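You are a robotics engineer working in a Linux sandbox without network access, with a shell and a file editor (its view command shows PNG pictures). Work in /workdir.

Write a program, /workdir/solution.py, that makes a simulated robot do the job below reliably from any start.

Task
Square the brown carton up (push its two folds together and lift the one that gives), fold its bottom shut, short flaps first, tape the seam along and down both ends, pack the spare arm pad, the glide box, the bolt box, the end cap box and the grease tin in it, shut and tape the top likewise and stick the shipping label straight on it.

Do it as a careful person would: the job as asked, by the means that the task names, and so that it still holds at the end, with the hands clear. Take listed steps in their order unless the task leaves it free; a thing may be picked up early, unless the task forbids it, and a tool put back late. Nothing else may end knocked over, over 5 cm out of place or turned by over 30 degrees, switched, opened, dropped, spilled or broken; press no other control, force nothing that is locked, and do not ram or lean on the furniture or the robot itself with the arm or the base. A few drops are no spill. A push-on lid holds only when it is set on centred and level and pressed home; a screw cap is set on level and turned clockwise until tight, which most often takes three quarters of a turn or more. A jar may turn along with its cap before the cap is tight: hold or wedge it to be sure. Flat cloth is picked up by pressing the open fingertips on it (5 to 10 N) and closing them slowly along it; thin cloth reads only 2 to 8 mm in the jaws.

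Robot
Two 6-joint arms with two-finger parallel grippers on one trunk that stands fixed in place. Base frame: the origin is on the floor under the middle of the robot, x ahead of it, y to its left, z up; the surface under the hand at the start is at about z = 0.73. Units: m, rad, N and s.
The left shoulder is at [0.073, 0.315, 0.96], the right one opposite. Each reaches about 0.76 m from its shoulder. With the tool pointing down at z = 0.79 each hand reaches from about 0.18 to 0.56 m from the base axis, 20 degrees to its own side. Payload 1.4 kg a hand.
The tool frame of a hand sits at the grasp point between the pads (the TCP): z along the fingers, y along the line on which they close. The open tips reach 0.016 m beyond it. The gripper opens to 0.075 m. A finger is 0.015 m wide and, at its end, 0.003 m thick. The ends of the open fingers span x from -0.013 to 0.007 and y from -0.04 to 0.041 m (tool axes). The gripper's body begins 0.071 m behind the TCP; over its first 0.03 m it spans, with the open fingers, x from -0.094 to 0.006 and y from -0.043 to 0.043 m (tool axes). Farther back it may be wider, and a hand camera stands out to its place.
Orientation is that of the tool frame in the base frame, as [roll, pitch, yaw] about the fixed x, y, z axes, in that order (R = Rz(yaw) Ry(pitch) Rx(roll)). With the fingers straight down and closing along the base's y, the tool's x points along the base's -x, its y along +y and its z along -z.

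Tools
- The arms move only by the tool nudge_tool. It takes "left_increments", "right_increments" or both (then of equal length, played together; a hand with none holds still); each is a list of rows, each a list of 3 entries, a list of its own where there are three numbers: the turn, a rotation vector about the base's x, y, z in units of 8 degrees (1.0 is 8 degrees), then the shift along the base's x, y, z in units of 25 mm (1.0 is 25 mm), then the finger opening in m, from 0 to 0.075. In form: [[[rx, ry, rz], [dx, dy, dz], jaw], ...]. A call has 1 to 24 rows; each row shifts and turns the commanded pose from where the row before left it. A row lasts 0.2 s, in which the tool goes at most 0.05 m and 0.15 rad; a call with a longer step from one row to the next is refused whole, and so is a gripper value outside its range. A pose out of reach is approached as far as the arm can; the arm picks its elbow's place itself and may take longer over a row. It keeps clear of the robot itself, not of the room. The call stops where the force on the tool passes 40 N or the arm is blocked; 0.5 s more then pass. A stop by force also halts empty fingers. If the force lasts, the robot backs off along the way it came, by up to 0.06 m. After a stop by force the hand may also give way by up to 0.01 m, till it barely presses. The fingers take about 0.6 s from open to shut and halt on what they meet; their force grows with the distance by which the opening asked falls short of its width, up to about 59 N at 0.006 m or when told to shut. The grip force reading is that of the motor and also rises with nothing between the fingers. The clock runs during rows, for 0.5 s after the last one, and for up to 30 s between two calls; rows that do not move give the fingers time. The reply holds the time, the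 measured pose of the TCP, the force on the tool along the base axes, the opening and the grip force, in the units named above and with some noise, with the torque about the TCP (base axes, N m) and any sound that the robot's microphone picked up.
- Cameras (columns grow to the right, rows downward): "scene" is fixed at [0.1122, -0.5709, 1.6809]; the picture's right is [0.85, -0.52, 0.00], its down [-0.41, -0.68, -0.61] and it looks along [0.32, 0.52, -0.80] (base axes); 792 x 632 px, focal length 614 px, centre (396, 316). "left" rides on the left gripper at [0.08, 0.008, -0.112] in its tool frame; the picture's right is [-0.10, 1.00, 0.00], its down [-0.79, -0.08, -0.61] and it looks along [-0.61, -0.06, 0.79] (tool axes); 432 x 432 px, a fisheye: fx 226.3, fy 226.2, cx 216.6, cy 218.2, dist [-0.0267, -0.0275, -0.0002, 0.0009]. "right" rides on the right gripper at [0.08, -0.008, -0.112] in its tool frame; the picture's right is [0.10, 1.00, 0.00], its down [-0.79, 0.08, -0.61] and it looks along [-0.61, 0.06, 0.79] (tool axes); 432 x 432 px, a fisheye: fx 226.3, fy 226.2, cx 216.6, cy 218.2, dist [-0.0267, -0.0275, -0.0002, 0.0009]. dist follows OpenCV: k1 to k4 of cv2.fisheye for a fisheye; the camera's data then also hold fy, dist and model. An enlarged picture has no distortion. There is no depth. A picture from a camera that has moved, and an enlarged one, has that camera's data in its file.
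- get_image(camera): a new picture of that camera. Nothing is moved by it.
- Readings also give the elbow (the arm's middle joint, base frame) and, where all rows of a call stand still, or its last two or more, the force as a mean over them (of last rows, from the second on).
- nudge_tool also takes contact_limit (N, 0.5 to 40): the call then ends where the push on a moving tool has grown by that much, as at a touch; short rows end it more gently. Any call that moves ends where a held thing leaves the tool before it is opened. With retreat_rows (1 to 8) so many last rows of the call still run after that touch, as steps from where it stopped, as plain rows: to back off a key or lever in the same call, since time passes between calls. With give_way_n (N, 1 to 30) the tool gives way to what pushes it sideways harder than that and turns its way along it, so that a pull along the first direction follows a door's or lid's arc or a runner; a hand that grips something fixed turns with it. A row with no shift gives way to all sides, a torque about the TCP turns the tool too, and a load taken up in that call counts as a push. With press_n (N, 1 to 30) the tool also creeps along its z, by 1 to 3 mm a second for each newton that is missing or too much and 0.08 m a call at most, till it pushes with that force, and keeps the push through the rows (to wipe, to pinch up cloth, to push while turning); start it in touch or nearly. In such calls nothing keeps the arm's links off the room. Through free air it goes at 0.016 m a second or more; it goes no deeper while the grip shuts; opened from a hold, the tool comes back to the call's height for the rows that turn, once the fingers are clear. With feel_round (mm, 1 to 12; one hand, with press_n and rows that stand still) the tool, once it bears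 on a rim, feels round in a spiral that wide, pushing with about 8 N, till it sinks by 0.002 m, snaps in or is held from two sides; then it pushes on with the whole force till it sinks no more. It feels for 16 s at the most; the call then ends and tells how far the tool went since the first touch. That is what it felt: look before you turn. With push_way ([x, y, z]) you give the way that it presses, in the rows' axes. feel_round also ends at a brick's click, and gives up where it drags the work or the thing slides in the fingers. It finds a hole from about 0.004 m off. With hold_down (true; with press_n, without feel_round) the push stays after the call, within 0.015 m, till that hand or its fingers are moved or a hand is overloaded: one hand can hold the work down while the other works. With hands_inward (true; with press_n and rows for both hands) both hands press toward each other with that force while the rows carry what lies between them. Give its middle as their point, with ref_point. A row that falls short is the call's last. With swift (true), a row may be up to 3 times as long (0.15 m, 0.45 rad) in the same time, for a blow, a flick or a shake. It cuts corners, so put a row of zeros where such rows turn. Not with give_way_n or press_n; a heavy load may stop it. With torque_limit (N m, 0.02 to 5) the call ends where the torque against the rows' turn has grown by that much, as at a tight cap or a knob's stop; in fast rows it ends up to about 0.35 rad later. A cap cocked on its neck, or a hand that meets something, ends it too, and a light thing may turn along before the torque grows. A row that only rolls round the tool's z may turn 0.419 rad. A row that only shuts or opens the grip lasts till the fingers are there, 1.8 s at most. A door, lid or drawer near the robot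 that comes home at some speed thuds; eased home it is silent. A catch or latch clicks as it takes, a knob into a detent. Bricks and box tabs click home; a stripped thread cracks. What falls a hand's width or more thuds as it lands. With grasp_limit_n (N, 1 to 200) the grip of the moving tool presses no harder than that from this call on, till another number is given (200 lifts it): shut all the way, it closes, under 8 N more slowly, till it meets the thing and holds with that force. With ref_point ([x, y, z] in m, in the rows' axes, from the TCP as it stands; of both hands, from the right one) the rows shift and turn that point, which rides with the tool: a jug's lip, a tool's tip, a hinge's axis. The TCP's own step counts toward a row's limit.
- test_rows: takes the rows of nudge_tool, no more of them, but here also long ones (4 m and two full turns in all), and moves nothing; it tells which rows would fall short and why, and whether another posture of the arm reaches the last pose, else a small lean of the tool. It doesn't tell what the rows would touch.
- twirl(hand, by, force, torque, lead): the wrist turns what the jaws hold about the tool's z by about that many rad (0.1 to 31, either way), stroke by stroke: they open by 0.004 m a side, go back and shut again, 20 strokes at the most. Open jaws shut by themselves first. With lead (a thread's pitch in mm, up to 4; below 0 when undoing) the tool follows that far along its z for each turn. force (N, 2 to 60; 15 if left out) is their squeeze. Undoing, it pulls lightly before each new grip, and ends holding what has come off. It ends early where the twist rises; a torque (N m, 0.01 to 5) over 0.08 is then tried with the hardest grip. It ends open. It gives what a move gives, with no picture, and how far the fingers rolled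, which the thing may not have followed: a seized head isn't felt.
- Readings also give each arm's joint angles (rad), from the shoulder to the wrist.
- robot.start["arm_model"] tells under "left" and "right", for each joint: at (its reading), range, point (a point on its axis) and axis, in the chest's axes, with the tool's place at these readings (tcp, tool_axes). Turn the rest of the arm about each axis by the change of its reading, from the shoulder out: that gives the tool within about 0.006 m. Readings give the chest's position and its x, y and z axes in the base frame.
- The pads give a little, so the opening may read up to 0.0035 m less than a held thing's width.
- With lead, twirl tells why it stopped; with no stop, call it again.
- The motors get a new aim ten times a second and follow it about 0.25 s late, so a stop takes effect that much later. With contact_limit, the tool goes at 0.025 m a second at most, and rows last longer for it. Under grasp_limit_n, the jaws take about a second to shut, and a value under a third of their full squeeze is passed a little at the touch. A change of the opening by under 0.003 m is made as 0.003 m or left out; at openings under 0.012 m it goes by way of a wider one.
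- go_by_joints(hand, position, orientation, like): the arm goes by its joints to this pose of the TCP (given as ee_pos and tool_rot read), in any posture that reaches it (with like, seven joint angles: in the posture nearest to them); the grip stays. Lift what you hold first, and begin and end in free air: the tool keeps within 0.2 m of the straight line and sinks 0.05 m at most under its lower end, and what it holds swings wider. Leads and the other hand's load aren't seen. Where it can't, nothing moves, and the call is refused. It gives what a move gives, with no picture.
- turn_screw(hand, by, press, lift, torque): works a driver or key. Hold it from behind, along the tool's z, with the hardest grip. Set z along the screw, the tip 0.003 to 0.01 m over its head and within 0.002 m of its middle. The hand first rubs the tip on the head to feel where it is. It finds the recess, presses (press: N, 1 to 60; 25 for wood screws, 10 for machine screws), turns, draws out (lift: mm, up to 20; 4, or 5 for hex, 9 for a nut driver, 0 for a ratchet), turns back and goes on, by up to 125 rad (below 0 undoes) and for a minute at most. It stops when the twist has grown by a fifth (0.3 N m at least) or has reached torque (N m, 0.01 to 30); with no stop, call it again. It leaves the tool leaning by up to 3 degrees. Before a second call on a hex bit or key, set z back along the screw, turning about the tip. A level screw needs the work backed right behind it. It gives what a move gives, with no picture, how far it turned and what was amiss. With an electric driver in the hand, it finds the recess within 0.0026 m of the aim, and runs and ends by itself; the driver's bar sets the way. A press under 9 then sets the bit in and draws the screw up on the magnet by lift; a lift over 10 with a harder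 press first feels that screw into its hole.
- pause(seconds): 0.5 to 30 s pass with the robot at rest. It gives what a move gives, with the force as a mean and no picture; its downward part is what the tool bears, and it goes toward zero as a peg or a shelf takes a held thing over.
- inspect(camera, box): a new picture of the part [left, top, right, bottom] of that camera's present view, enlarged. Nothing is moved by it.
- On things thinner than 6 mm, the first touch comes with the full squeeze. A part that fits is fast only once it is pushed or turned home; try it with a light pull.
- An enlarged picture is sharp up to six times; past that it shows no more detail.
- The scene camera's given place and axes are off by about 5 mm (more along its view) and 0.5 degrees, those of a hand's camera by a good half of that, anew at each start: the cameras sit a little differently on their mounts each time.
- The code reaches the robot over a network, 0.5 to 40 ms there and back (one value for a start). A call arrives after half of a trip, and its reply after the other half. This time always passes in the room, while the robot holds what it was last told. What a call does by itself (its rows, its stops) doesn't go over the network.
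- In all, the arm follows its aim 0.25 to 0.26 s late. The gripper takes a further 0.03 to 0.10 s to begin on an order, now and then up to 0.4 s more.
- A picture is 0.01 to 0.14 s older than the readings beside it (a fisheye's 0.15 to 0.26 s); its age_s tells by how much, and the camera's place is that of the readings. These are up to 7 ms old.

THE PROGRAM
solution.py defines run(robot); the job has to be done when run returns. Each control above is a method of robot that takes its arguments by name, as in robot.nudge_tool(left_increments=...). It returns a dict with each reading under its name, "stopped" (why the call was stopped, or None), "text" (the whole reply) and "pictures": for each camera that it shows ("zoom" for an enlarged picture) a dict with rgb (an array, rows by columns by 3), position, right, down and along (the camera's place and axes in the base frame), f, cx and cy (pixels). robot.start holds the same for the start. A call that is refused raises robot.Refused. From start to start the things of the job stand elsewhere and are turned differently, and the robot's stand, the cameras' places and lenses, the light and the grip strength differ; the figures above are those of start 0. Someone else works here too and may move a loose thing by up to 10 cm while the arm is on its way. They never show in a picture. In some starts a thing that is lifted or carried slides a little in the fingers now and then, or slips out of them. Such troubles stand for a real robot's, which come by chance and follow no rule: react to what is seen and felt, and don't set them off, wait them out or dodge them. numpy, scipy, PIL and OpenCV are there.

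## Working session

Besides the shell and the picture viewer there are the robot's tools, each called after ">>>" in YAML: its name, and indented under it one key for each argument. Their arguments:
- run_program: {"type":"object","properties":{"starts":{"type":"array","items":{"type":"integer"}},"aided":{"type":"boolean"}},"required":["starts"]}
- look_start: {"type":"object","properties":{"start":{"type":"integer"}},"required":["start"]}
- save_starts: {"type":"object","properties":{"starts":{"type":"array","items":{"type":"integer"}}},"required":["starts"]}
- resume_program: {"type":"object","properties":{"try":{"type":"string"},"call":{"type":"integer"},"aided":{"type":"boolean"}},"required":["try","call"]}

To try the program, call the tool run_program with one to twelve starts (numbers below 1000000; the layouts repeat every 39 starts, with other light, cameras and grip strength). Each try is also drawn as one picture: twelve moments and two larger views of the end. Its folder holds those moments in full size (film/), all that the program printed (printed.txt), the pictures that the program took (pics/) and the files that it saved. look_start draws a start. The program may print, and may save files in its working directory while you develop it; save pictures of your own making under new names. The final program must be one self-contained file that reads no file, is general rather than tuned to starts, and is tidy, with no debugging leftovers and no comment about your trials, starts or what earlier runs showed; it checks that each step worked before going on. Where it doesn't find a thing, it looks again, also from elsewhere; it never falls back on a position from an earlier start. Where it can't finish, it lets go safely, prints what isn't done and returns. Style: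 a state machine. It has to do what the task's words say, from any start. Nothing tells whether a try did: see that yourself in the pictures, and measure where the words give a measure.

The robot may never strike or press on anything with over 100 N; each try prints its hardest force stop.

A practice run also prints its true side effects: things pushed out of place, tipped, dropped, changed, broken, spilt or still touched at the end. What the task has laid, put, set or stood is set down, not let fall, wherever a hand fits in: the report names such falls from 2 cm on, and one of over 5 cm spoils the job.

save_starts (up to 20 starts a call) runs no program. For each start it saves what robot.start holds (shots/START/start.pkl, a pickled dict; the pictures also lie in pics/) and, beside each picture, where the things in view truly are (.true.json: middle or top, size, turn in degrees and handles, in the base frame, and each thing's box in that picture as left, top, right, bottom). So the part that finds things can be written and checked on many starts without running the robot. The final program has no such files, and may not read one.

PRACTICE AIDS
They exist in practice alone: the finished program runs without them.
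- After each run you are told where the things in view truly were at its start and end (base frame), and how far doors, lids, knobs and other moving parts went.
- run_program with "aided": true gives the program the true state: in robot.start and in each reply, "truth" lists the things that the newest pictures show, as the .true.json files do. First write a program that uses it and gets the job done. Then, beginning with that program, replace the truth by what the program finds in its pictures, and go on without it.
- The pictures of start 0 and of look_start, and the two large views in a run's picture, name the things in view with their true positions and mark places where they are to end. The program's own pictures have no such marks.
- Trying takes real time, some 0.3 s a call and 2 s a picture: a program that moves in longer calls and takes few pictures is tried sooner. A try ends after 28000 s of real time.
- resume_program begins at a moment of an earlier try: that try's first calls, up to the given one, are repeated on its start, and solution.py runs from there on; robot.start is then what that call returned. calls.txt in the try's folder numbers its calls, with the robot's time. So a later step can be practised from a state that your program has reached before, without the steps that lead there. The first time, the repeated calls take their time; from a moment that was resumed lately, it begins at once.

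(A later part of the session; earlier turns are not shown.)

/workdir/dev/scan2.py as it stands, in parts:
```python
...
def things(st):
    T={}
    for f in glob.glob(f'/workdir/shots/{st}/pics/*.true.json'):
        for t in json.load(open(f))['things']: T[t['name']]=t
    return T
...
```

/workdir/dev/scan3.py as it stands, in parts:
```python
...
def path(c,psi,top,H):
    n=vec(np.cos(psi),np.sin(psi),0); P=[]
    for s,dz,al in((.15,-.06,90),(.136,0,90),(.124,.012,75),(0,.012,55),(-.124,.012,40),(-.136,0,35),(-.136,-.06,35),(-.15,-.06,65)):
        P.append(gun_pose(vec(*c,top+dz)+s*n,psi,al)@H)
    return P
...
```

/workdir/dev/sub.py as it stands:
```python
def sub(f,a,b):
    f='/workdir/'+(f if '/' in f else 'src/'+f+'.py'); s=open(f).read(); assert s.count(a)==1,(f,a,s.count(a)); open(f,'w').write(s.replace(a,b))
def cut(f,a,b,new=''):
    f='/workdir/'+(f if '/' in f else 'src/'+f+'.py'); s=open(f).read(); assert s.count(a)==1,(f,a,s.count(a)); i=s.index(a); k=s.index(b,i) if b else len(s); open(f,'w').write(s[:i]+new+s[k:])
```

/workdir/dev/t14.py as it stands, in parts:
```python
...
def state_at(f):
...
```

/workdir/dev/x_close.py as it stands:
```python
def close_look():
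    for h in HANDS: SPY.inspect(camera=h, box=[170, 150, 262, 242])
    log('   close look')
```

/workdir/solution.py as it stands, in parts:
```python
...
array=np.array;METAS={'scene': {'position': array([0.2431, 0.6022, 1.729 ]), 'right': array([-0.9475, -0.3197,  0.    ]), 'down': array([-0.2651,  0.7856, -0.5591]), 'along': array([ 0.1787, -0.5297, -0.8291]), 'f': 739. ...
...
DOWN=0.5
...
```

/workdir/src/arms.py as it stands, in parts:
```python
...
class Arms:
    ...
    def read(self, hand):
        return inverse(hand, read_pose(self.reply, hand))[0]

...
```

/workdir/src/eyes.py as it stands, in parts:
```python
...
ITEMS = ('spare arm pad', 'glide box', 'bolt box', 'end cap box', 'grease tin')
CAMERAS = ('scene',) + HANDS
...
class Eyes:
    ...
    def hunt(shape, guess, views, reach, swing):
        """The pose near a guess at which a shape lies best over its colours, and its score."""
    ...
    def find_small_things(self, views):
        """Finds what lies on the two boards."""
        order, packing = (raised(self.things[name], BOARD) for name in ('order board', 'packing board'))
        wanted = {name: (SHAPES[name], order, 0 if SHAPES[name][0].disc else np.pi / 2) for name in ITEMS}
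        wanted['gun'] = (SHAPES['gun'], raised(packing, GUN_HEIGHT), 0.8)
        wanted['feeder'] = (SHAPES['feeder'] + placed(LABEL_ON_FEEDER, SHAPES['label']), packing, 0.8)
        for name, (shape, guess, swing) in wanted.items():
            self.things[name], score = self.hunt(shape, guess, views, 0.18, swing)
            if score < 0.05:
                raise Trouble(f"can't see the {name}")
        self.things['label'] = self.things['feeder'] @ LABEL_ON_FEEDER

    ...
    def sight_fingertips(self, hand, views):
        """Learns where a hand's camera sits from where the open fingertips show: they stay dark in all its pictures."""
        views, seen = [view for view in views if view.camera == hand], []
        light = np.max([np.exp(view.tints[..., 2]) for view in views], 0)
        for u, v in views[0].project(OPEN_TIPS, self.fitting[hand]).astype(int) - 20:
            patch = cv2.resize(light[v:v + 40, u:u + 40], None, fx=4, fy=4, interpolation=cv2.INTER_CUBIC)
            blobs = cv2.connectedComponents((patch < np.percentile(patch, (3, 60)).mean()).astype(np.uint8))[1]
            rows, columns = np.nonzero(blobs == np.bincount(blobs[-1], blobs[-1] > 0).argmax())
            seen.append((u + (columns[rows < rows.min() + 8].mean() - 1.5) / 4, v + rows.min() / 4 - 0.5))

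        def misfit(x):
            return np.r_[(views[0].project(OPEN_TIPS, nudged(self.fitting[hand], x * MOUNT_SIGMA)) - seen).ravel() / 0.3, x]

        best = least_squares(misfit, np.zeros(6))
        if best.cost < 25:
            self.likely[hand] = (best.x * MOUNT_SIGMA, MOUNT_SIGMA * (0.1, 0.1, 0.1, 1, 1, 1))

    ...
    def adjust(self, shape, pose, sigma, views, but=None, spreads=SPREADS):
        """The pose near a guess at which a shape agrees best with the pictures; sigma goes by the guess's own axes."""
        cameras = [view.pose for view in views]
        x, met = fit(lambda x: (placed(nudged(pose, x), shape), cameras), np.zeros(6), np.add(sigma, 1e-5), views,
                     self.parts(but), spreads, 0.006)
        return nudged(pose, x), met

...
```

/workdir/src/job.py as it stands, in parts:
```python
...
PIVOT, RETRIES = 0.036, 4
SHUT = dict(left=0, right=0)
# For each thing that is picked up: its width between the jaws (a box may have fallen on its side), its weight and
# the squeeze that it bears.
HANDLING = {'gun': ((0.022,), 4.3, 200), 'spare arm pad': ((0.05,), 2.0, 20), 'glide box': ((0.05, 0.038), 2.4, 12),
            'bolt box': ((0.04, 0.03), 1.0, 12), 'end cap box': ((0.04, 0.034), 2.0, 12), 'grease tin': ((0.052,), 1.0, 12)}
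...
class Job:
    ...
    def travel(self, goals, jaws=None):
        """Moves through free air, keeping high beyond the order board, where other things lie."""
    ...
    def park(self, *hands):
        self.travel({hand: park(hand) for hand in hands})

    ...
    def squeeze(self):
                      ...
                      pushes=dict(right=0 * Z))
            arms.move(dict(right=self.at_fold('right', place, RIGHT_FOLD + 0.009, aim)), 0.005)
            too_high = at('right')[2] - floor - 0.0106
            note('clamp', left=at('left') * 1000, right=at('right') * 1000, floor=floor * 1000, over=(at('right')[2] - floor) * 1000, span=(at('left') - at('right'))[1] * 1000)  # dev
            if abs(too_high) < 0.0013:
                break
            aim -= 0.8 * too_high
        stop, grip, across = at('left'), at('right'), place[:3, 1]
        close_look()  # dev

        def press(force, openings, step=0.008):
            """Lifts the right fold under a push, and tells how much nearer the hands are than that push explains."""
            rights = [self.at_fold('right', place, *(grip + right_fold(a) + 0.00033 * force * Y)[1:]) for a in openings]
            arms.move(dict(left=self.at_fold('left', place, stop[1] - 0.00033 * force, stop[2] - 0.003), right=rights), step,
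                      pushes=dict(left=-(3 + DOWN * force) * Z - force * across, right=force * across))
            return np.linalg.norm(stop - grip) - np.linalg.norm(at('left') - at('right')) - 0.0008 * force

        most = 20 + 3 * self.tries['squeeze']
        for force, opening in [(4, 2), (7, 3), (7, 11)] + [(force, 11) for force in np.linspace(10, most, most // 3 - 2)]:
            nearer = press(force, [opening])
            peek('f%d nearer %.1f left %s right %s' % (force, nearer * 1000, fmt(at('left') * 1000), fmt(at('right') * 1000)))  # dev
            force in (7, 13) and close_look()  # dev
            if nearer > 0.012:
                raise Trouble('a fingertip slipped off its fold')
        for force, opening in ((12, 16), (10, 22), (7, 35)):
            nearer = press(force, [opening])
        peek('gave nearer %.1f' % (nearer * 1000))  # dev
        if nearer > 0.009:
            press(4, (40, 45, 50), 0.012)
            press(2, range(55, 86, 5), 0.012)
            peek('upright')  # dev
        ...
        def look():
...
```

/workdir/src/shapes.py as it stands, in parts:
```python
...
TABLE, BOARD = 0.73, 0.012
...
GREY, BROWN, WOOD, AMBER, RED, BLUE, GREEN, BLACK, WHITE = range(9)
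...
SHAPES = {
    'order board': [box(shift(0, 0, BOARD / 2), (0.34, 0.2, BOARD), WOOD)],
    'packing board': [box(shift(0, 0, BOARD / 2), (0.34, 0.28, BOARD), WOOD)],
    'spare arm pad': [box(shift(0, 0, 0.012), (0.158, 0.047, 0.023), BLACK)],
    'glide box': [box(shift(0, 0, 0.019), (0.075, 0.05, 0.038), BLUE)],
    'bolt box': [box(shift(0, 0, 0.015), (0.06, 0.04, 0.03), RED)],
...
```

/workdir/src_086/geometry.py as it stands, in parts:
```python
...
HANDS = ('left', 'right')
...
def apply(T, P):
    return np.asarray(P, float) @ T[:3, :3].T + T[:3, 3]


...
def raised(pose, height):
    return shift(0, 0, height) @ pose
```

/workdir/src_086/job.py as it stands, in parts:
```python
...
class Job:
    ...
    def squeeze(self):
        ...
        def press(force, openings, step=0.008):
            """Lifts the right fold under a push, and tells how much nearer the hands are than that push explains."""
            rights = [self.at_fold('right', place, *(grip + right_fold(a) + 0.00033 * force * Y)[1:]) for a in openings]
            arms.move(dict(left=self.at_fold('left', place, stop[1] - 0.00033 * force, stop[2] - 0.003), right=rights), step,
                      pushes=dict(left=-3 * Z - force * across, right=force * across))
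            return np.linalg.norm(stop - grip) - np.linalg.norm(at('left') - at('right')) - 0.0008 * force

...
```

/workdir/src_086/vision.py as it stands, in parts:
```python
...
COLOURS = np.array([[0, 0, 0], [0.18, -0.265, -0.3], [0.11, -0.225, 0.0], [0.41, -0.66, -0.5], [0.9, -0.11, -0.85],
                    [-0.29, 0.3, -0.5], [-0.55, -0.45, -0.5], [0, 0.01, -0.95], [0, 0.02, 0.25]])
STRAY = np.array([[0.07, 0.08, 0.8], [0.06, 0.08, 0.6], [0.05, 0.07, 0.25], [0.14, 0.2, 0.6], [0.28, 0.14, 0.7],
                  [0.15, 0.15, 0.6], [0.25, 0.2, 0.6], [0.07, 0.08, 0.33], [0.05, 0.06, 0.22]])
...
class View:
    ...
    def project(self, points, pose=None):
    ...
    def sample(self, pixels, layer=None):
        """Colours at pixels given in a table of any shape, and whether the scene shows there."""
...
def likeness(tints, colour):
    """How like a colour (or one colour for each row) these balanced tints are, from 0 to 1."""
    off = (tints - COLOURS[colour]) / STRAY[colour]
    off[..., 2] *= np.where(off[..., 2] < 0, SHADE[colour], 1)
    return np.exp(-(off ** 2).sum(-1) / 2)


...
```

View /workdir/view/m.png

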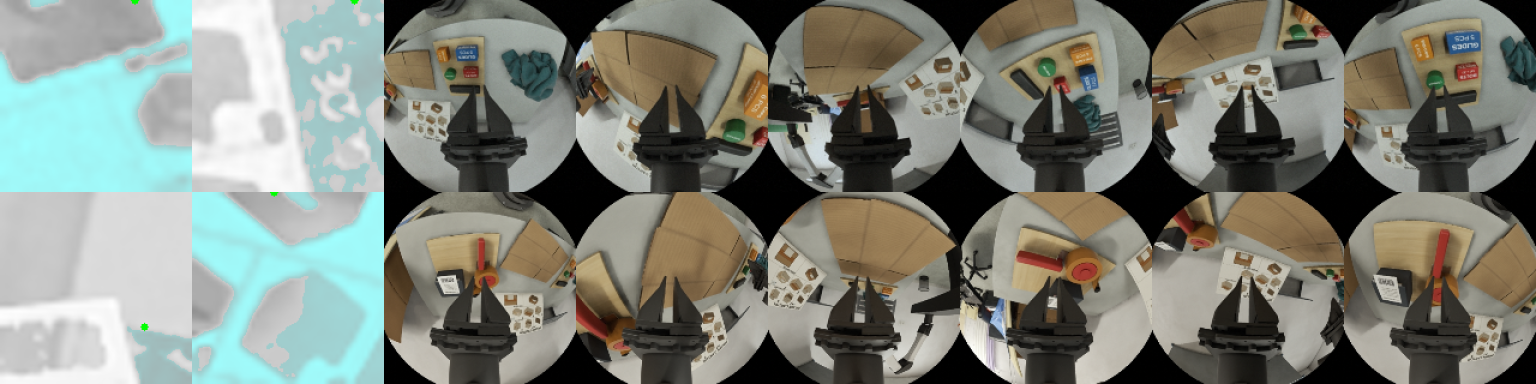

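```bash
cd /workdir && sed -n 1,262p src/vision.py
```

```text
# ---------------------------------------------------------------- seeing

# Each colour against the table's grey: log(red / green), log(blue / green), log(green), how far each may stray,
# and how much it counts when it is darker than that.
COLOURS = np.array([[0, 0, 0], [0.18, -0.265, -0.3], [0.11, -0.225, 0.0], [0.41, -0.66, -0.5], [0.9, -0.11, -0.85],
                    [-0.29, 0.3, -0.5], [-0.55, -0.45, -0.5], [0, 0.01, -0.95], [0, 0.02, 0.25]])
STRAY = np.array([[0.07, 0.08, 0.8], [0.06, 0.08, 0.6], [0.05, 0.07, 0.25], [0.14, 0.2, 0.6], [0.28, 0.14, 0.7],
                  [0.15, 0.15, 0.6], [0.25, 0.2, 0.6], [0.07, 0.08, 0.33], [0.05, 0.06, 0.22]])
SHADE = vec(1, 0.7, 0.6, 0.7, 0.7, 0.7, 0.7, 0.15, 0.7)


def cast(parts, origin, rays):
    """Distance, colour and face normal of what each ray meets first; the table lies behind everything."""
    distance = np.where(rays[:, 2] < -0.01, (TABLE - origin[2]) / np.minimum(rays[:, 2], -0.01), 9.0)
    colour, normal = np.full(len(rays), GREY), np.tile(Z, (len(rays), 1))
    for part in parts:
        R = part.pose[:3, :3]
        o, d = (origin - part.pose[:3, 3]) @ R, rays @ R + 1e-12
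        near, far = -o / d - part.half / np.abs(d), -o / d + part.half / np.abs(d)
        if part.disc:
            a, b = d[:, 0] ** 2 + d[:, 1] ** 2, d[:, :2] @ o[:2]
            root = b * b - a * (o[:2] @ o[:2] - part.half[0] ** 2)
            chord = np.where(root > 0, np.sqrt(np.abs(root)), -1.0)
            near[:, :2], far[:, :2] = ((-b - chord) / a)[:, None], ((-b + chord) / a)[:, None]
        t = near.max(1)
        hit = (t < far.min(1)) & (t > 0) & (t < distance)
        distance[hit], colour[hit], normal[hit] = t[hit], part.colour, R.T[near[hit].argmax(1)]
    return distance, colour, normal


def edge_points(part, spacing):
    """Points along a part's edges, and the edges' directions there, in the part's frame."""
    h, points, ways = part.half, [], []
    if part.disc:
        a = np.arange(0, 2 * np.pi, min(0.4, spacing / h[0]))
        for z in (-h[2], h[2]):
            points.append(np.column_stack([h[0] * np.cos(a), h[0] * np.sin(a), 0 * a + z]))
            ways.append(np.column_stack([-np.sin(a), np.cos(a), 0 * a]))
    for i in () if part.disc else np.nonzero(h > 0.004)[0]:
        n = max(2, int(2 * h[i] / spacing))
        for s, t in ((1, 1), (1, -1), (-1, 1), (-1, -1)):
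            points.append(np.roll(np.column_stack([(np.arange(n) + 0.5) * 2 / n - 1, [s] * n, [t] * n]), i, 1) * h)
            ways.append(np.tile(np.eye(3)[i], (n, 1)))
    return np.vstack(points), np.vstack(ways)


class View:
    """One picture: its camera, its colours, and where the robot hides the scene."""

    def __init__(self, picture, pose=None):
        told = frame(np.column_stack([picture[k] for k in ('right', 'down', 'along')]), picture['position'])
        self.pose = told if pose is None else pose
        self.focal = vec(picture['f'], picture.get('fy', picture['f']))
        self.centre = vec(picture['cx'], picture['cy'])
        self.bulge = picture['dist'] if picture.get('model') == 'fisheye' else None
        logs = np.log(cv2.GaussianBlur(picture['rgb'].astype(np.float32), (0, 0), 0.6) + 8)
        self.tints = np.dstack([logs[..., 0] - logs[..., 1], logs[..., 2] - logs[..., 1], logs[..., 1]])
        self.shares, self.trust = [], 1.0
        self.free = np.zeros(logs.shape[:2], np.uint8)
        self.free[2:-2, 2:-2] = 1
        if self.bulge is not None:
            v, u = np.indices(self.free.shape)
            self.free[np.hypot(u - self.centre[0], v - self.centre[1]) > 0.98 * self.focal[0]] = 0

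    def bent(self, angle):
        k, square = self.bulge, angle * angle
        return 1 + square * (k[0] + square * (k[1] + square * (k[2] + square * k[3])))

    def project(self, points, pose=None):
        pose = self.pose if pose is None else pose
        p = (np.atleast_2d(points) - pose[:3, 3]) @ pose[:3, :3]
        if self.bulge is None:
            return self.centre + self.focal * p[..., :2] / np.maximum(p[..., 2:], 1e-3)
        r = np.hypot(p[..., :1], p[..., 1:2]) + 1e-12
        angle = np.minimum(np.arctan2(r, p[..., 2:]), 1.4)
        return self.centre + self.focal * p[..., :2] * (angle * self.bent(angle) / r)

    def rays(self, pixels, pose=None):
        pose = self.pose if pose is None else pose
        p = (np.atleast_2d(pixels) - self.centre) / self.focal
        r = np.hypot(p[:, :1], p[:, 1:]) + 1e-12
        angle = np.arctan(r)
        for _ in range(0 if self.bulge is None else 6):
            angle = np.minimum(r / self.bent(angle), 1.4)
        return np.hstack([p / r * np.sin(angle), np.cos(angle)]) @ pose[:3, :3].T

    def hide(self, points):
        """Masks what lies behind a convex piece of the robot."""
        if ((points - self.pose[:3, 3]) @ self.pose[:3, 2]).min() > 0.005:
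            hull = cv2.convexHull(np.clip(self.project(points), -5000, 5000).astype(np.int32))
            cv2.fillConvexPoly(self.free, hull, 0)

    def hide_balls(self, balls, margin):
        ring = np.exp(1j * np.arange(10) * np.pi / 5)[:, None]
        for ball in balls:
            axes = tool(ball[:3], ball[:3] - self.pose[:3, 3], self.pose[:3, 0])
            self.hide(ball[:3] + (ball[3] + margin) * (ring.real * axes[:3, 0] + ring.imag * axes[:3, 1]))

    def sample(self, pixels, layer=None):
        """Colours at pixels given in a table of any shape, and whether the scene shows there."""
        layer = self.tints if layer is None else layer
        count = pixels.size // 2
        at = np.resize(pixels.astype(np.float32), (count // 1024 + 1, 1024, 2))
        values = cv2.remap(layer, at, None, cv2.INTER_LINEAR).reshape(-1, *layer.shape[2:])[:count]
        free = cv2.remap(self.free, at, None, cv2.INTER_NEAREST).ravel()[:count]
        return values.reshape(pixels.shape[:-1] + layer.shape[2:]), free.reshape(pixels.shape[:-1]) > 0

    def table_grey(self):
        """The commonest colour on the table's top."""
        spots = np.stack(np.meshgrid(np.arange(0.27, 0.75, 0.01), np.arange(-0.6, 0.6, 0.01), [TABLE]), -1)
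        tints, free = self.sample(self.project(spots.reshape(-1, 3)))
        tints = tints[free & (tints[:, 2] > 4.2)]
        mode = np.zeros(3)
        for width in (0.15, 0.1, 0.06, 0.04, 0.03, 0.03):
            weight = np.exp(-((tints - mode)[:, :2] ** 2).sum(1) / (2 * width ** 2)) + 1e-12
            mode = weight @ tints / weight.sum()
        return mode.astype(np.float32)

    def share(self, colour):
        """A picture of how clearly each pixel has this colour and no other."""
        if not self.shares:
            like = [likeness(self.tints, c).astype(np.float32) for c in range(len(COLOURS))]
            self.shares = [one * one / (sum(like) + 0.05) for one in like]
        return self.shares[colour]


def likeness(tints, colour):
    """How like a colour (or one colour for each row) these balanced tints are, from 0 to 1."""
    off = (tints - COLOURS[colour]) / STRAY[colour]
    off[..., 2] *= np.where(off[..., 2] < 0, SHADE[colour], 1)
    return np.exp(-(off ** 2).sum(-1) / 2)


def linear(tints):
    """Tints as amounts of light, which mix evenly across an edge; brightness counts less than hue."""
    return np.exp(tints[..., 2:]) * np.concatenate([np.exp(tints[..., :2]) - 1, 0 * tints[..., 2:] + 0.25], -1)


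class Outline:
    """The edges of some parts that show from a place, with the colours that belong on their two sides."""

    def __init__(self, origin, focal, parts, others, spacing):
        found = [edge_points(part, spacing) for part in parts]
        self.owner = np.concatenate([np.full(len(points), i) for i, (points, _) in enumerate(found)])
        self.local, ways = (np.vstack(column) for column in zip(*found))
        self.ways = np.einsum('nij,nj->ni', np.array([part.pose[:3, :3] for part in parts])[self.owner], ways)
        rays = self.points(parts) - origin
        distance = np.linalg.norm(rays, axis=1)
        rays /= distance[:, None]
        self.across = np.cross(rays, self.ways)
        self.across /= np.linalg.norm(self.across, axis=1)[:, None] + 1e-9
        fan = np.vstack([rays + pixels / focal * self.across for pixels in (0, -1.6, 1.6)])
        depth, colour, face = (a.reshape(3, -1, *a.shape[1:]) for a in cast(parts + others, origin, fan))
        self.sides = colour[1:].T
        crease = np.abs((face[1] * face[2]).sum(1)) < 0.9
        leap = np.abs(depth[1] - depth[2]) > 0.12 * distance
        self.keep((depth[0] > distance - 0.0015) & ((colour[1] != colour[2]) | crease | leap))

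    def keep(self, chosen):
        for name in ('owner', 'local', 'ways', 'across', 'sides'):
            setattr(self, name, getattr(self, name)[chosen])

    def points(self, parts):
        poses = np.array([part.pose for part in parts])[self.owner]
        return np.einsum('nij,nj->ni', poses[:, :3, :3], self.local) + poses[:, :3, 3]

    def lay_on(self, view, pose, parts):
        """Keeps what the picture can show, and gives its pixels and their normals."""
        self.keep(view.sample(view.project(self.points(parts), pose))[1])
        points = self.points(parts)
        pixels = view.project(points, pose)
        along = view.project(points + 0.002 * self.ways, pose) - pixels
        return pixels, along[:, ::-1] * [-1, 1] / (np.linalg.norm(along, axis=1)[:, None] + 1e-9)


def match(view, pixels, normals, sides, spread):
    """For each edge point: how far along its normal the picture has such an edge, and how sure that is."""
    reach = int(2.5 * spread) + 1
    steps = np.arange(-reach - 3, reach + 4.0)
    tints, free = view.sample(pixels[:, None] + steps[:, None] * normals[:, None])
    before, after = (tints[:, :-6] + tints[:, 1:-5]) / 2, (tints[:, 6:] + tints[:, 5:-1]) / 2
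    fits = likeness(before, sides[:, :1]) * likeness(after, sides[:, 1:])
    contrast = linear(COLOURS[sides[:, 1]]) - linear(COLOURS[sides[:, 0]])
    size, values = (contrast ** 2).sum(1)[:, None], linear(tints)
    slope = np.where(size > 0, ((values[:, 2:] - values[:, :-2]) @ contrast[:, :, None])[..., 0] / (size + 1e-9),
                     2.5 * np.abs(tints[:, 2:, 2] - tints[:, :-2, 2]))
    low, middle, high = slope[:, 1:-3], slope[:, 2:-2], slope[:, 3:-1]
    peak = (middle >= low) & (middle > high) & free[:, :-6] & free[:, 6:]
    offsets = steps[3:-3] + (high - low) / np.maximum(2 * (2 * middle - low - high), 1e-6) * peak
    score = peak * np.sqrt(fits) * np.clip(middle / 0.25, 0, 1) ** 2 * np.exp(-offsets ** 2 / (2 * spread ** 2))
    best = np.arange(len(score)), score.argmax(1)
    return offsets[best], score[best] / (score.sum(1) + 0.08)


def nudged(pose, x):
    """A pose shifted by x[:3] and turned by x[3:], both along its own axes."""
    return pose @ frame(rot(x[3:]), x[:3])


def fit(build, x, sigma, views, others=(), spreads=(6, 4, 3, 2, 1.5, 1.3), spacing=0.01, likely=None):
    """Moves the numbers x till the parts and cameras that build(x) gives agree with the pictures' edges.

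    Returns them, and the share of the outline that was met."""
    likely, x, sigma = (np.array(a, float) for a in (x if likely is None else likely, x, sigma))
    for spread in spreads:
        parts, poses = build(x)
        tried = [build(x + 1e-3 * step) for step in np.diag(sigma)]
        rows = []
        for i, view in enumerate(views):
            outline = Outline(poses[i][:3, 3], view.focal[0], parts, list(others), spacing)
            pixels, normals = outline.lay_on(view, poses[i], parts)
            slopes = [((view.project(outline.points(p), c[i]) - pixels) * normals).sum(1) * 1e3 for p, c in tried]
            rows.append(np.column_stack([*slopes, *match(view, pixels, normals, outline.sides, spread), np.full(len(pixels), view.trust)]))
        rows = np.vstack(rows)
        slopes, (offset, sure, trust) = rows[:, :-3], rows[:, -3:].T
        step = np.zeros(len(x))
        for width in (2 * spread, spread, 0.6 * spread, 0.6 * spread):
            weight = trust * sure / (1 + ((offset - slopes @ step) / width) ** 2) ** 2 / (1 + spread) ** 2
            firmness = (slopes.T * weight) @ slopes + np.eye(len(x))
            step = np.linalg.solve(firmness, slopes.T @ (weight * offset) - (x - likely) / sigma)
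        x = x + step * sigma
    met = (sure > 0.4) & (np.abs(offset - slopes @ step) < 1.15 * spreads[-1])
    return x, met.sum() / (len(met) + 5)


def colour_scores(parts, centre, views, moves, blur):
    """For each move (x, y, yaw about the centre): how well the moved parts lie over their colours, up to about 0.7."""
    def after(some, points):
        flat = np.exp(1j * some[:, 2:]) * (points[:, 0] + 1j * points[:, 1]) + some[:, :1] + 1j * some[:, 1:2]
        return centre + np.stack([flat.real, flat.imag, 0 * flat.real + points[:, 2]], -1)

    total, count = np.zeros(len(moves)), 1e-9
    spacing = max(np.linalg.norm(part.half) for part in parts) / 7
    for view in views:
        outline = Outline(view.pose[:3, 3], view.focal[0], parts, [], spacing)
        pixels = blur * view.focal[0] / np.linalg.norm(centre - view.pose[:3, 3])
        for colour in {part.colour for part in parts}:
            inward = (outline.sides == colour) @ [-1, 1]
            points = (outline.points(parts) - centre)[inward != 0]
            step = (blur * inward[:, None] * outline.across)[inward != 0]
            layer = cv2.GaussianBlur(view.share(colour), (0, 0), 0.6 * pixels)
            for some in np.array_split(np.arange(len(moves)), len(moves) // 200 + 1):
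                (inner, shows), (outer, also) = (view.sample(view.project(after(moves[some], p)), layer)
                                                 for p in (points + step, points - step))
                total[some] += ((inner - outer) * (shows & also)).sum(1)
            count += len(points)
    return total / count


def search(parts, centre, views, reach, swing):
    """The move on the table, within reach and swing, that lays the parts best over their colours, and its score."""
    size = max(np.linalg.norm((part.pose[:3, 3] - centre)[:2]) + np.linalg.norm(part.half[:2]) for part in parts)
    best, spans = np.zeros(3), vec(reach, reach, swing)
    for step in (0.015, 0.005):
        steps = vec(step, step, min(0.3, 1.3 * step / size))
        axes = [np.linspace(-span, span, 2 * int(np.ceil(span / s)) + 1) for span, s in zip(spans, steps)]
        moves = best + np.stack(np.meshgrid(*axes), -1).reshape(-1, 3)
        scores = colour_scores(parts, centre, views, moves, 0.003 + 0.5 * step)
        best, spans = moves[scores.argmax()], np.minimum(steps, spans)
    return best, scores.max()
```

```bash
cd /workdir && cat > dev/t32.py <<'EOF'
__name__='x'
exec(open('/workdir/dev/t14.py').read())
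for run in sys.argv[1:]:
  f=sorted(glob.glob('/workdir/runs/%s/n*_survey.pkl'%run))[-1]
  j,V,st=state_at(f); E=j.eyes
  order=raised(E.things['order board'],BOARD); out=[]
  for name in ITEMS:
    sw=0 if SHAPES[name][0].disc else np.pi/2
    sc=[E.hunt(SHAPES[name],order,vs,0.18,sw) for vs in (V[:3],V[:3]+V[-5:])]
    out.append('%s %.2f %.2f d%.0f'%(name[:5],sc[0][1],sc[1][1],1000*np.linalg.norm((sc[1][0]-E.things[name])[:2,3])))
  print(run,' | '.join(out),flush=True)
EOF
python3 dev/t32.py 092_start82 092_start81 092_start83 092_start85 092_start86 091_start39 091_start40
```

```text
092_start82 spare 0.16 0.13 d3 | glide 0.08 0.05 d1 | bolt  0.14 0.08 d4 | end c 0.27 0.14 d2 | greas 0.30 0.17 d4
092_start81 spare 0.16 0.10 d15 | glide 0.15 0.08 d2 | bolt  0.20 0.13 d2 | end c 0.30 0.17 d0 | greas 0.16 0.15 d2
092_start83 spare 0.21 0.15 d7 | glide 0.40 0.25 d1 | bolt  0.31 0.26 d1 | end c 0.34 0.21 d1 | greas 0.36 0.21 d1
092_start85 spare 0.27 0.19 d0 | glide 0.21 0.15 d3 | bolt  0.30 0.21 d2 | end c 0.28 0.22 d3 | greas 0.40 0.31 d3
092_start86 spare 0.15 0.12 d2 | glide 0.15 0.08 d1 | bolt  0.18 0.11 d3 | end c 0.29 0.17 d1 | greas 0.13 0.17 d1
091_start39 spare 0.15 0.12 d2 | glide 0.37 0.28 d2 | bolt  0.40 0.32 d1 | end c 0.29 0.20 d3 | greas 0.36 0.26 d3
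091_start40 spare 0.24 0.17 d1 | glide 0.35 0.25 d3 | bolt  0.35 0.28 d3 | end c 0.31 0.18 d2 | greas 0.37 0.23 d4
```

```bash
cd /workdir && cat > dev/t33.py <<'EOF'
__name__='x'
exec(open('/workdir/dev/t14.py').read())
out={}
for run in sorted(glob.glob('/workdir/runs/09[12]*')+glob.glob('/workdir/runs/08[56]*')):
  fs=sorted(glob.glob(run+'/n*_survey.pkl'))
  if not fs or not os.path.exists(run+'/pics'): continue
  try: j,V,st=state_at(fs[-1])
  except Exception as e: print(run,repr(e)); continue
  E=j.eyes
  for name in ITEMS:
    p=SHAPES[name][0]; h=p.half*(0.85 if not p.disc else 0.6)
    pts=np.array([(x,y,2*p.half[2]) for x in np.linspace(-h[0],h[0],12) for y in np.linspace(-h[1],h[1],12)])
    pts=apply(E.things[name],pts)
    for cam in ('scene','left'):
      T=[t[f] for t,f in (v.sample(v.project(pts)) for v in V if v.camera==cam and (cam=='left' or v.focal[0]>700))]
      T=np.vstack(T)
      if len(T)<50: continue
      k=np.linalg.norm(T[:,:2],axis=1); T=T[k>np.percentile(k,50)] if name!='spare arm pad' else T
      out.setdefault(name,[]).append((os.path.basename(run),cam,*np.median(T,0),likeness(T,p.colour).mean()))
pickle.dump(out,open('/tmp/tints.pkl','wb'))
for name,rows in out.items():
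  A=np.array([r[2:] for r in rows]); c=SHAPES[name][0].colour
  print(name,'model',COLOURS[c],STRAY[c]); print('  mean',A.mean(0).round(2),'sd',A.std(0).round(2),'min',A.min(0).round(2),'max',A.max(0).round(2))
  for r in sorted(rows,key=lambda r:r[-1])[:5]: print('     ',r[0],r[1],np.round(r[2:],2))
EOF
python3 dev/t33.py
```

```text
spare arm pad model [ 0.    0.01 -0.95] [0.07 0.08 0.33]
  mean [ 0.01 -0.   -0.94  0.81] sd [0.01 0.01 0.12 0.12] min [-0.01 -0.02 -1.27  0.45] max [ 0.02  0.01 -0.57  0.97]
      091_start41 left [ 0.01 -0.01 -0.73  0.45]
      091_start39 left [-0.    0.01 -0.57  0.56]
      092_start86 left [ 0.02 -0.01 -0.83  0.57]
      091_start48 left [-0.   -0.01 -0.81  0.64]
      091_start57 left [ 0.02 -0.02 -0.84  0.64]
glide box model [-0.29  0.3  -0.5 ] [0.15 0.15 0.6 ]
  mean [-0.45  0.4  -0.45  0.44] sd [0.11 0.05 0.1  0.24] min [-0.66  0.27 -0.73  0.02] max [-0.23  0.48 -0.22  0.91]
      091_start45 scene [-0.66  0.48 -0.55  0.02]
      085_start3 scene [-0.65  0.47 -0.72  0.03]
      091_start48 scene [-0.65  0.47 -0.45  0.03]
      091_start58 scene [-0.64  0.47 -0.45  0.04]
      092_start85 scene [-0.55  0.46 -0.44  0.12]
bolt box model [ 0.9  -0.11 -0.85] [0.28 0.14 0.7 ]
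  mean [ 0.94 -0.08 -0.89  0.74] sd [0.17 0.03 0.2  0.14] min [ 0.63 -0.13 -1.44  0.3 ] max [ 1.32 -0.03 -0.57  0.93]
      091_start45 scene [ 1.32 -0.13 -1.24  0.3 ]
      085_start3 scene [ 1.3  -0.11 -1.44  0.31]
      091_start48 scene [ 1.24 -0.12 -1.07  0.49]
      091_start58 scene [ 1.24 -0.12 -1.08  0.49]
      091_start41 scene [ 1.23 -0.1  -1.29  0.51]
end cap box model [ 0.41 -0.66 -0.5 ] [0.14 0.2  0.6 ]
  mean [ 0.4  -0.76 -0.29  0.54] sd [0.08 0.19 0.13 0.21] min [ 0.02 -1.09 -0.73  0.  ] max [ 0.53  0.02 -0.    0.91]
      092_start88 scene [ 0.02  0.02 -0.49  0.  ]
      091_start45 scene [ 0.49 -1.09 -0.31  0.08]
      092_start85 scene [ 0.53 -1.08 -0.55  0.09]
      085_start12 scene [ 0.53 -1.04 -0.73  0.12]
      091_start41 scene [ 0.49 -1.06 -0.38  0.15]
grease tin model [-0.55 -0.45 -0.5 ] [0.25 0.2  0.6 ]
  mean [-0.7  -0.44 -0.32  0.68] sd [0.12 0.05 0.11 0.17] min [-0.92 -0.54 -0.57  0.3 ] max [-0.43 -0.31 -0.01  0.92]
      085_start12 scene [-0.92 -0.53 -0.57  0.3 ]
      092_start82 scene [-0.92 -0.54 -0.5   0.3 ]
      092_start88 scene [-0.92 -0.52 -0.4   0.31]
      091_start45 scene [-0.91 -0.52 -0.33  0.32]
      092_start86 scene [-0.91 -0.52 -0.38  0.33]
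```

```bash
cd /workdir && cat > dev/t34.py <<'EOF'
__name__='x'
exec(open('/workdir/dev/t14.py').read())
runs=sorted(glob.glob('/workdir/runs/09[12]*')+glob.glob('/workdir/runs/085*'))[int(sys.argv[1])::2]
OLD=COLOURS.copy(),STRAY.copy()
for run in runs:
  fs=sorted(glob.glob(run+'/n*_survey.pkl'))
  if not fs or not os.path.exists(run+'/pics'): continue
  j,V,st=state_at(fs[-1]); E=j.eyes; order=raised(E.things['order board'],BOARD); line=os.path.basename(run)
  for name in ('glide box','grease tin','bolt box'):
    line+=' | '+name[:5]
    for new in (0,1):
      COLOURS[:],STRAY[:]=OLD
      if new: COLOURS[BLUE]=(-0.41,0.37,-0.5); STRAY[BLUE]=(0.2,0.15,0.6); COLOURS[GREEN]=(-0.63,-0.44,-0.45)
      for v in V: v.shares=[]
      p,s=E.hunt(SHAPES[name],order,V[:3]+V[-5:],0.18,0 if 'tin' in name else np.pi/2)
      _,met=E.adjust(SHAPES[name],E.things[name],(0.015,0.015,0.002,0,0,0.12),V[-3:]+V[1:2],name)
      line+=' %.2f d%.0f m%.2f'%(s,1000*np.linalg.norm((p-E.things[name])[:2,3]),met)+(' ->' if not new else '')
  print(line,flush=True)
EOF
(python3 dev/t34.py 0 > /tmp/a.txt & python3 dev/t34.py 1 > /tmp/b.txt; wait); cat /tmp/a.txt /tmp/b.txt | sort
```

```text
085_start11 | glide 0.19 d2 m0.69 -> 0.28 d2 m0.71 | greas 0.33 d3 m0.75 -> 0.33 d3 m0.75 | bolt  0.24 d2 m0.78 -> 0.24 d2 m0.78
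085_start12 | glide 0.08 d3 m0.84 -> 0.11 d2 m0.89 | greas 0.26 d2 m0.81 -> 0.27 d2 m0.81 | bolt  0.15 d4 m0.83 -> 0.15 d4 m0.83
085_start14 | glide 0.34 d2 m0.89 -> 0.32 d2 m0.89 | greas 0.29 d2 m0.76 -> 0.26 d2 m0.75 | bolt  0.34 d2 m0.90 -> 0.34 d2 m0.90
085_start17 | glide 0.16 d4 m0.74 -> 0.20 d2 m0.69 | greas 0.36 d2 m0.74 -> 0.32 d2 m0.73 | bolt  0.20 d1 m0.87 -> 0.20 d1 m0.86
085_start3 | glide 0.10 d0 m0.82 -> 0.14 d0 m0.77 | greas 0.13 d4 m0.68 -> 0.10 d4 m0.59 | bolt  0.18 d0 m0.85 -> 0.18 d0 m0.85
085_start4 | glide 0.15 d2 m0.66 -> 0.19 d2 m0.62 | greas 0.31 d2 m0.73 -> 0.29 d2 m0.70 | bolt  0.18 d2 m0.77 -> 0.18 d2 m0.77
085_start5 | glide 0.25 d1 m0.89 -> 0.25 d1 m0.87 | greas 0.07 d1 m0.83 -> 0.05 d1 m0.80 | bolt  0.18 d4 m0.77 -> 0.18 d4 m0.79
085_start8 | glide 0.11 d3 m0.88 -> 0.13 d3 m0.86 | greas 0.16 d2 m0.65 -> 0.13 d2 m0.65 | bolt  0.12 d3 m0.76 -> 0.12 d3 m0.76
091_start39 | glide 0.28 d2 m0.88 -> 0.24 d2 m0.88 | greas 0.26 d3 m0.72 -> 0.24 d3 m0.71 | bolt  0.32 d1 m0.88 -> 0.32 d1 m0.88
091_start40 | glide 0.25 d3 m0.87 -> 0.25 d3 m0.86 | greas 0.23 d4 m0.76 -> 0.20 d4 m0.77 | bolt  0.28 d3 m0.78 -> 0.28 d3 m0.78
091_start41 | glide 0.11 d1 m0.74 -> 0.10 d1 m0.73 | greas 0.22 d3 m0.55 -> 0.21 d3 m0.55 | bolt  0.16 d5 m0.76 -> 0.16 d5 m0.77
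091_start45 | glide 0.08 d3 m0.79 -> 0.15 d7 m0.77 | greas 0.25 d2 m0.89 -> 0.23 d2 m0.85 | bolt  0.16 d2 m0.80 -> 0.16 d2 m0.80
091_start48 | glide 0.14 d3 m0.83 -> 0.19 d3 m0.77 | greas 0.27 d6 m0.72 -> 0.24 d6 m0.72 | bolt  0.17 d3 m0.76 -> 0.17 d3 m0.76
091_start52 | glide 0.12 d3 m0.81 -> 0.11 d3 m0.81 | greas 0.15 d1 m0.89 -> 0.13 d1 m0.89 | bolt  0.16 d0 m0.81 -> 0.16 d0 m0.81
091_start57 | glide 0.08 d4 m0.87 -> 0.13 d2 m0.87 | greas 0.15 d4 m0.70 -> 0.13 d3 m0.70 | bolt  0.12 d5 m0.75 -> 0.12 d5 m0.75
091_start58 | glide 0.09 d3 m0.68 -> 0.17 d3 m0.67 | greas 0.26 d2 m0.83 -> 0.26 d2 m0.81 | bolt  0.17 d4 m0.82 -> 0.17 d4 m0.82
092_start81 | glide 0.08 d2 m0.83 -> 0.09 d2 m0.83 | greas 0.15 d2 m0.70 -> 0.12 d3 m0.70 | bolt  0.13 d2 m0.87 -> 0.13 d2 m0.87
092_start82 | glide 0.05 d1 m0.86 -> 0.08 d1 m0.87 | greas 0.17 d4 m0.84 -> 0.16 d4 m0.84 | bolt  0.08 d4 m0.71 -> 0.08 d4 m0.71
092_start83 | glide 0.25 d1 m0.90 -> 0.26 d1 m0.89 | greas 0.21 d1 m0.75 -> 0.20 d1 m0.74 | bolt  0.26 d1 m0.85 -> 0.26 d1 m0.85
092_start85 | glide 0.15 d3 m0.68 -> 0.24 d3 m0.68 | greas 0.31 d3 m0.77 -> 0.29 d3 m0.76 | bolt  0.21 d2 m0.82 -> 0.21 d2 m0.82
092_start86 | glide 0.08 d1 m0.84 -> 0.10 d1 m0.84 | greas 0.17 d1 m0.78 -> 0.16 d1 m0.78 | bolt  0.11 d3 m0.76 -> 0.11 d3 m0.76
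092_start88 | glide 0.07 d6 m0.75 -> 0.10 d6 m0.75 | greas 0.30 d1 m0.68 -> 0.28 d1 m0.68 | bolt  0.11 d2 m0.81 -> 0.11 d2 m0.81
092_start89 | glide 0.20 d4 m0.79 -> 0.23 d4 m0.72 | greas 0.32 d2 m0.92 -> 0.31 d2 m0.92 | bolt  0.24 d3 m0.91 -> 0.24 d3 m0.91
092_start90 | glide 0.08 d2 m0.90 -> 0.11 d2 m0.91 | greas 0.15 d2 m0.89 -> 0.14 d2 m0.89 | bolt  0.13 d3 m0.87 -> 0.13 d3 m0.87
```

```bash
cd /workdir && sed -n 890,995p src/job.py
```

```text
            arms.stay(3, pushes=dict(right=-8 * Z))
            arms.move(dict(right=tips(along, 0.015)), pushes=dict(right=0 * Z))
        self.park(*HANDS)
        if abs((inv(self.look_at_carton(*HANDS).place) @ eyes.things['label'])[0, 0]) > np.sin(10 * DEG):
            print("The label doesn't sit straight.")
        self.done.add('stick the label on')
        return None

    def let_go(self):
        """Takes the pushes off, lets go of all but a thing that is still held, and draws the hands back."""
        arms, eyes = self.arms, self.eyes
        with suppress(Trouble):
            arms.ease_off(*HANDS)
        arms.wait(1)
        for hand, arm in arms.arm.items():
            if arm.held and abs(arms.opening(hand) - arm.held.width) > 0.008:
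                pose = arms.pose(hand) @ arm.held.pose
                eyes.things[arm.held.name] = level(*pose[:2, 3], heading(pose), TABLE + BOARD)
                eyes.missing.add(arm.held.name)
                arm.held = None
            arm.point = TIP * Z
        with suppress(Trouble):
            arms.stay(3, jaws={h: arms[h].jaw if arms[h].held else min(arms.opening(h) + 0.012, 0.075) for h in HANDS})
        for hand, arm in arms.arm.items():
            if pieces_between(arm.goal, park(hand), 0.03, 0.3) > 1:
                back = arm.eased(lambda way: arm.above(arm.goal @ shift(0, 0, -way), 0.015), (0.03, 0.02, 0.01, 0), 0.06)
                with suppress(Trouble):
                    arms.move({hand: [back, arm.above(back, 0.07)]}, 0.02)

    def search(self, name):
        """Looks for a thing from several places, and farther round."""
        eyes = self.eyes
        x, y, _ = eyes.things[name][:3, 3]
        hand = 'left' if y > 0 else 'right'
        views = eyes.overlook(vec(x, y, TABLE), 0.35) + eyes.look(hand)
        for aside in () if self.arms[hand].held else (0.08, -0.08):
            point = (np.clip(x, 0.33, 0.45), SIDE[hand] * np.clip(abs(y) + aside, 0.1, 0.5), 0.99)
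            self.travel({hand: self.arms[hand].eased(lambda lean: slanted(hand, np.eye(4), point, 14 + lean, 0))}, {hand: 0.075})
            views += eyes.overlook(vec(x, y, TABLE), 0.35) + eyes.look(hand)
        eyes.find(name, views, sure=False, reach=0.22)

    def recover(self):
        """After trouble: gets the hands clear, finds how things stand now, and goes on from there."""
        eyes, state = self.eyes, self.failed
        self.let_go()
        self.park(*HANDS)
        if state == 'survey':
            return state
        for name in sorted(eyes.missing):
            self.search(name)
        if state in ('centre', 'squeeze', 'square_up', 'stand_up'):
            return self.take_stock()
        if state == 'turn_over':
            return 'fetch_board' if self.is_upright() else state
        if state in ('fold_short', 'fold_long'):
            self.look_at_flaps(0.15)
        self.look_at_carton(*HANDS, flaps=0.15)
        if state == 'pack' and not self.arms['left'].held:
            return self.count_load('fetch_board')
        return 'lay_gun' if state in ('tape', 'return_gun') else state

    def take_stock(self):
        """Finds how far the carton has been opened, and names the step that comes next."""
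        carton = self.eyes.carton
        guesses = [carton._replace(stance=LYING, opening=a * DEG) for a in (2, 20, 45, 70, 90)]
        if self.failed == 'stand_up':
            guesses.append(Carton(self.station(), ON_FLAPS, np.pi / 2, np.zeros(4)))
        carton = self.look_at_carton(*HANDS, guesses=guesses, opening=0.15)
        if carton.stance == ON_FLAPS:
            return 'fold_short'
        if carton.opening < 10 * DEG:
            self.expect(opening=FLAT)
            return 'centre'
        return 'square_up' if carton.opening < 60 * DEG else 'stand_up'

    def give_up(self):
        """Sets down what the hands hold where it came from, and takes them away."""
        self.let_go()
        for hand, arm in self.arms.arm.items():
            if arm.held:
                name = arm.held.name
                place = self.gun_rest() if name == 'gun' else self.home[name]
                self.travel({hand: arm.above(place @ inv(arm.held.pose), 0.05)})
                self.put(hand, place, 0.02)
                self.arms.move({hand: arm.above(arm.goal, 0.08)})
        self.park(*HANDS)


def run(robot):
    job, state = Job(robot), 'survey'
    job, state = spy(job, state)  # dev
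    while state:
        try:
            following = getattr(job, state)()
            job.tries[state] = 0
        except Trouble as trouble:
            print(f'{state}: {trouble}')
            peek('TROUBLE %s %s' % (state, trouble))  # dev
            job.tries[state] += 1
            job.failed = job.failed if state == 'recover' else state
            following = None if state == 'give_up' else 'give_up' if job.tries[state] > RETRIES else 'recover'
        state = following
        state = mark(state)  # dev
    undone = [step for step in STEPS if step not in job.done]
    print('Not done: ' + ', '.join(undone) + '.' if undone else 'The job is done.')
```

```bash
cd /workdir && python3 - <<'EOF'
exec(open('/workdir/dev/sub.py').read())
sub('job', "        close_look()  # dev\n", "")
sub('job', "            force in (7, 13) and close_look()  # dev\n", "")
sub('job', "left=-(3 + DOWN * force) * Z - force * across", "left=-3 * Z - force * across")
sub('job', """        arms, eyes = self.arms, self.eyes
        self.park(*HANDS)
        views = eyes.look(*CAMERAS)""", """        arms, eyes = self.arms, self.eyes
        self.travel({hand: park(hand) for hand in HANDS}, OPEN)
        views = eyes.look(*CAMERAS)""")
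sub('job', "SHUT = dict(left=0, right=0)\n", "SHUT, OPEN = dict(left=0, right=0), dict(left=0.075, right=0.075)\n")
sub('eyes', "if score < 0.05:", "if score < 0.02:")
sub('eyes', "if best.cost < 25:", "if best.cost < 16:")
sub('vision', "[-0.29, 0.3, -0.5]", "[-0.38, 0.35, -0.5]")
sub('vision', "[0.15, 0.15, 0.6]", "[0.19, 0.15, 0.6]")
EOF
for r in runs/091* runs/092*; do r=$(basename $r); [ $r = 092_start82 ] && continue; echo "== $r"; grep -E "TROUBLE" runs/$r/log.txt | cut -c1-110; done
```

```text
== 091_start39
== 091_start40
93    TROUBLE squeeze a fingertip slipped off its fold T[0.540 -0.021 0.737] a[1.00 -0.08 -0.00] b-4 tilt -0 o
== 091_start41
86    TROUBLE squeeze a fingertip slipped off its fold T[0.536 -0.076 0.737] a[1.00 0.07 0.00] b4 tilt 0 open 
147    TROUBLE squeeze stopped in row 5 (right hand): the force on the tool passed its limit at 40 N (the read
289    TROUBLE tape stopped in row 9 (right hand): the held thing left the tool; the commanded pose is now the
== 091_start45
314    TROUBLE tape the tape didn't stick all the way T[0.471 0.090 0.866] a[-0.00 0.00 -1.00] b91 tilt 0 open
== 091_start48
== 091_start52
== 091_start57
== 091_start58
640    TROUBLE tape the roller left the seam T[0.480 -0.024 0.782] a[0.00 0.00 1.00] b-90 tilt -0 open 88.8 bo
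775    TROUBLE tape the tape didn't stick all the way T[0.462 0.051 0.782] a[-0.00 -0.00 1.00] b-120 tilt -0 o
886    TROUBLE tape the tape didn't stick all the way T[0.462 0.051 0.782] a[-0.00 -0.00 1.00] b-120 tilt -0 o
997    TROUBLE tape the tape didn't stick all the way T[0.462 0.051 0.782] a[-0.00 -0.00 1.00] b-120 tilt 0 op
== 092_start81
100    TROUBLE squeeze stopped in row 3 (right hand): the force on the tool passed its limit at 40 N (the read
== 092_start83
114    TROUBLE square_up the carton has been moved T[0.549 -0.003 0.767] a[1.00 -0.06 -0.00] b-3 tilt 0 open 2
== 092_start85
597    TROUBLE tape stopped in row 5 (right hand): the held thing left the tool; the commanded pose is now the
== 092_start86
390    TROUBLE pack the jaws don't get round the spare arm pad T[0.379 0.011 0.782] a[0.00 -0.00 1.00] b-129 t
== 092_start88
== 092_start89
== 092_start90
```

```bash
cd /workdir && cat > dev/t35.py <<'EOF'
__name__='x'
exec(open('/workdir/dev/t14.py').read())
import scipy.optimize as so
_ls=least_squares
def least_squares(f,x):
    r=_ls(f,x); C.append('%.1f'%r.cost); return r
line=[]
for run in sorted(glob.glob('/workdir/runs/09[12]*')+glob.glob('/workdir/runs/08[1356]*')):
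  fs=sorted(glob.glob(run+'/n*_survey.pkl'))
  if not fs or not os.path.exists(run+'/pics'): continue
  try: j,V,st=state_at(fs[0])
  except Exception: continue
  C=[]
  for h in HANDS: j.eyes.sight_fingertips(h,V)
  line.append(run[-11:].replace('_start',':')+' '+'/'.join(C))
print(', '.join(line))
EOF
python3 dev/t35.py
```

```text
/081:0 1.0/1.9, /081:1 2.3/0.6, 081:13 5.3/1.6, 081:18 1.2/1.8, /081:2 2.0/2.9, /081:7 1.3/3.9, 083:12 1.5/0.7, 083:15 0.6/1.5, 083:19 0.7/2.1, /083:6 2.4/1.0, /083:7 0.9/3.9, /083:9 3.7/2.4, 085:11 1.1/1.0, 085:12 1.5/0.8, 085:14 1.0/4.2, 085:17 2.0/2.3, /085:3 1.2/2.9, /085:4 1.9/3.7, /085:5 1.0/0.9, /085:8 0.7/0.1, 086:11 0.9/1.1, /086:4 1.9/3.7, 086:42 1.1/1.7, 086:49 0.6/4.7, 086:51 1.3/3.7, 086:55 0.2/3.0, /086:7 0.6/3.7, /086:8 0.7/0.1, 091:39 0.8/4.0, 091:40 0.3/1.5, 091:41 0.8/0.8, 091:45 3.9/3.5, 091:48 1.5/1.5, 091:52 1.1/0.4, 091:57 1.9/4.9, 091:58 1.7/0.7, 092:81 3.8/5.5, 092:82 24.9/813.4, 092:83 0.2/1.2, 092:85 1.0/0.7, 092:86 0.4/1.5, 092:88 1.2/1.2, 092:89 2.2/1.6, 092:90 0.8/1.3
```

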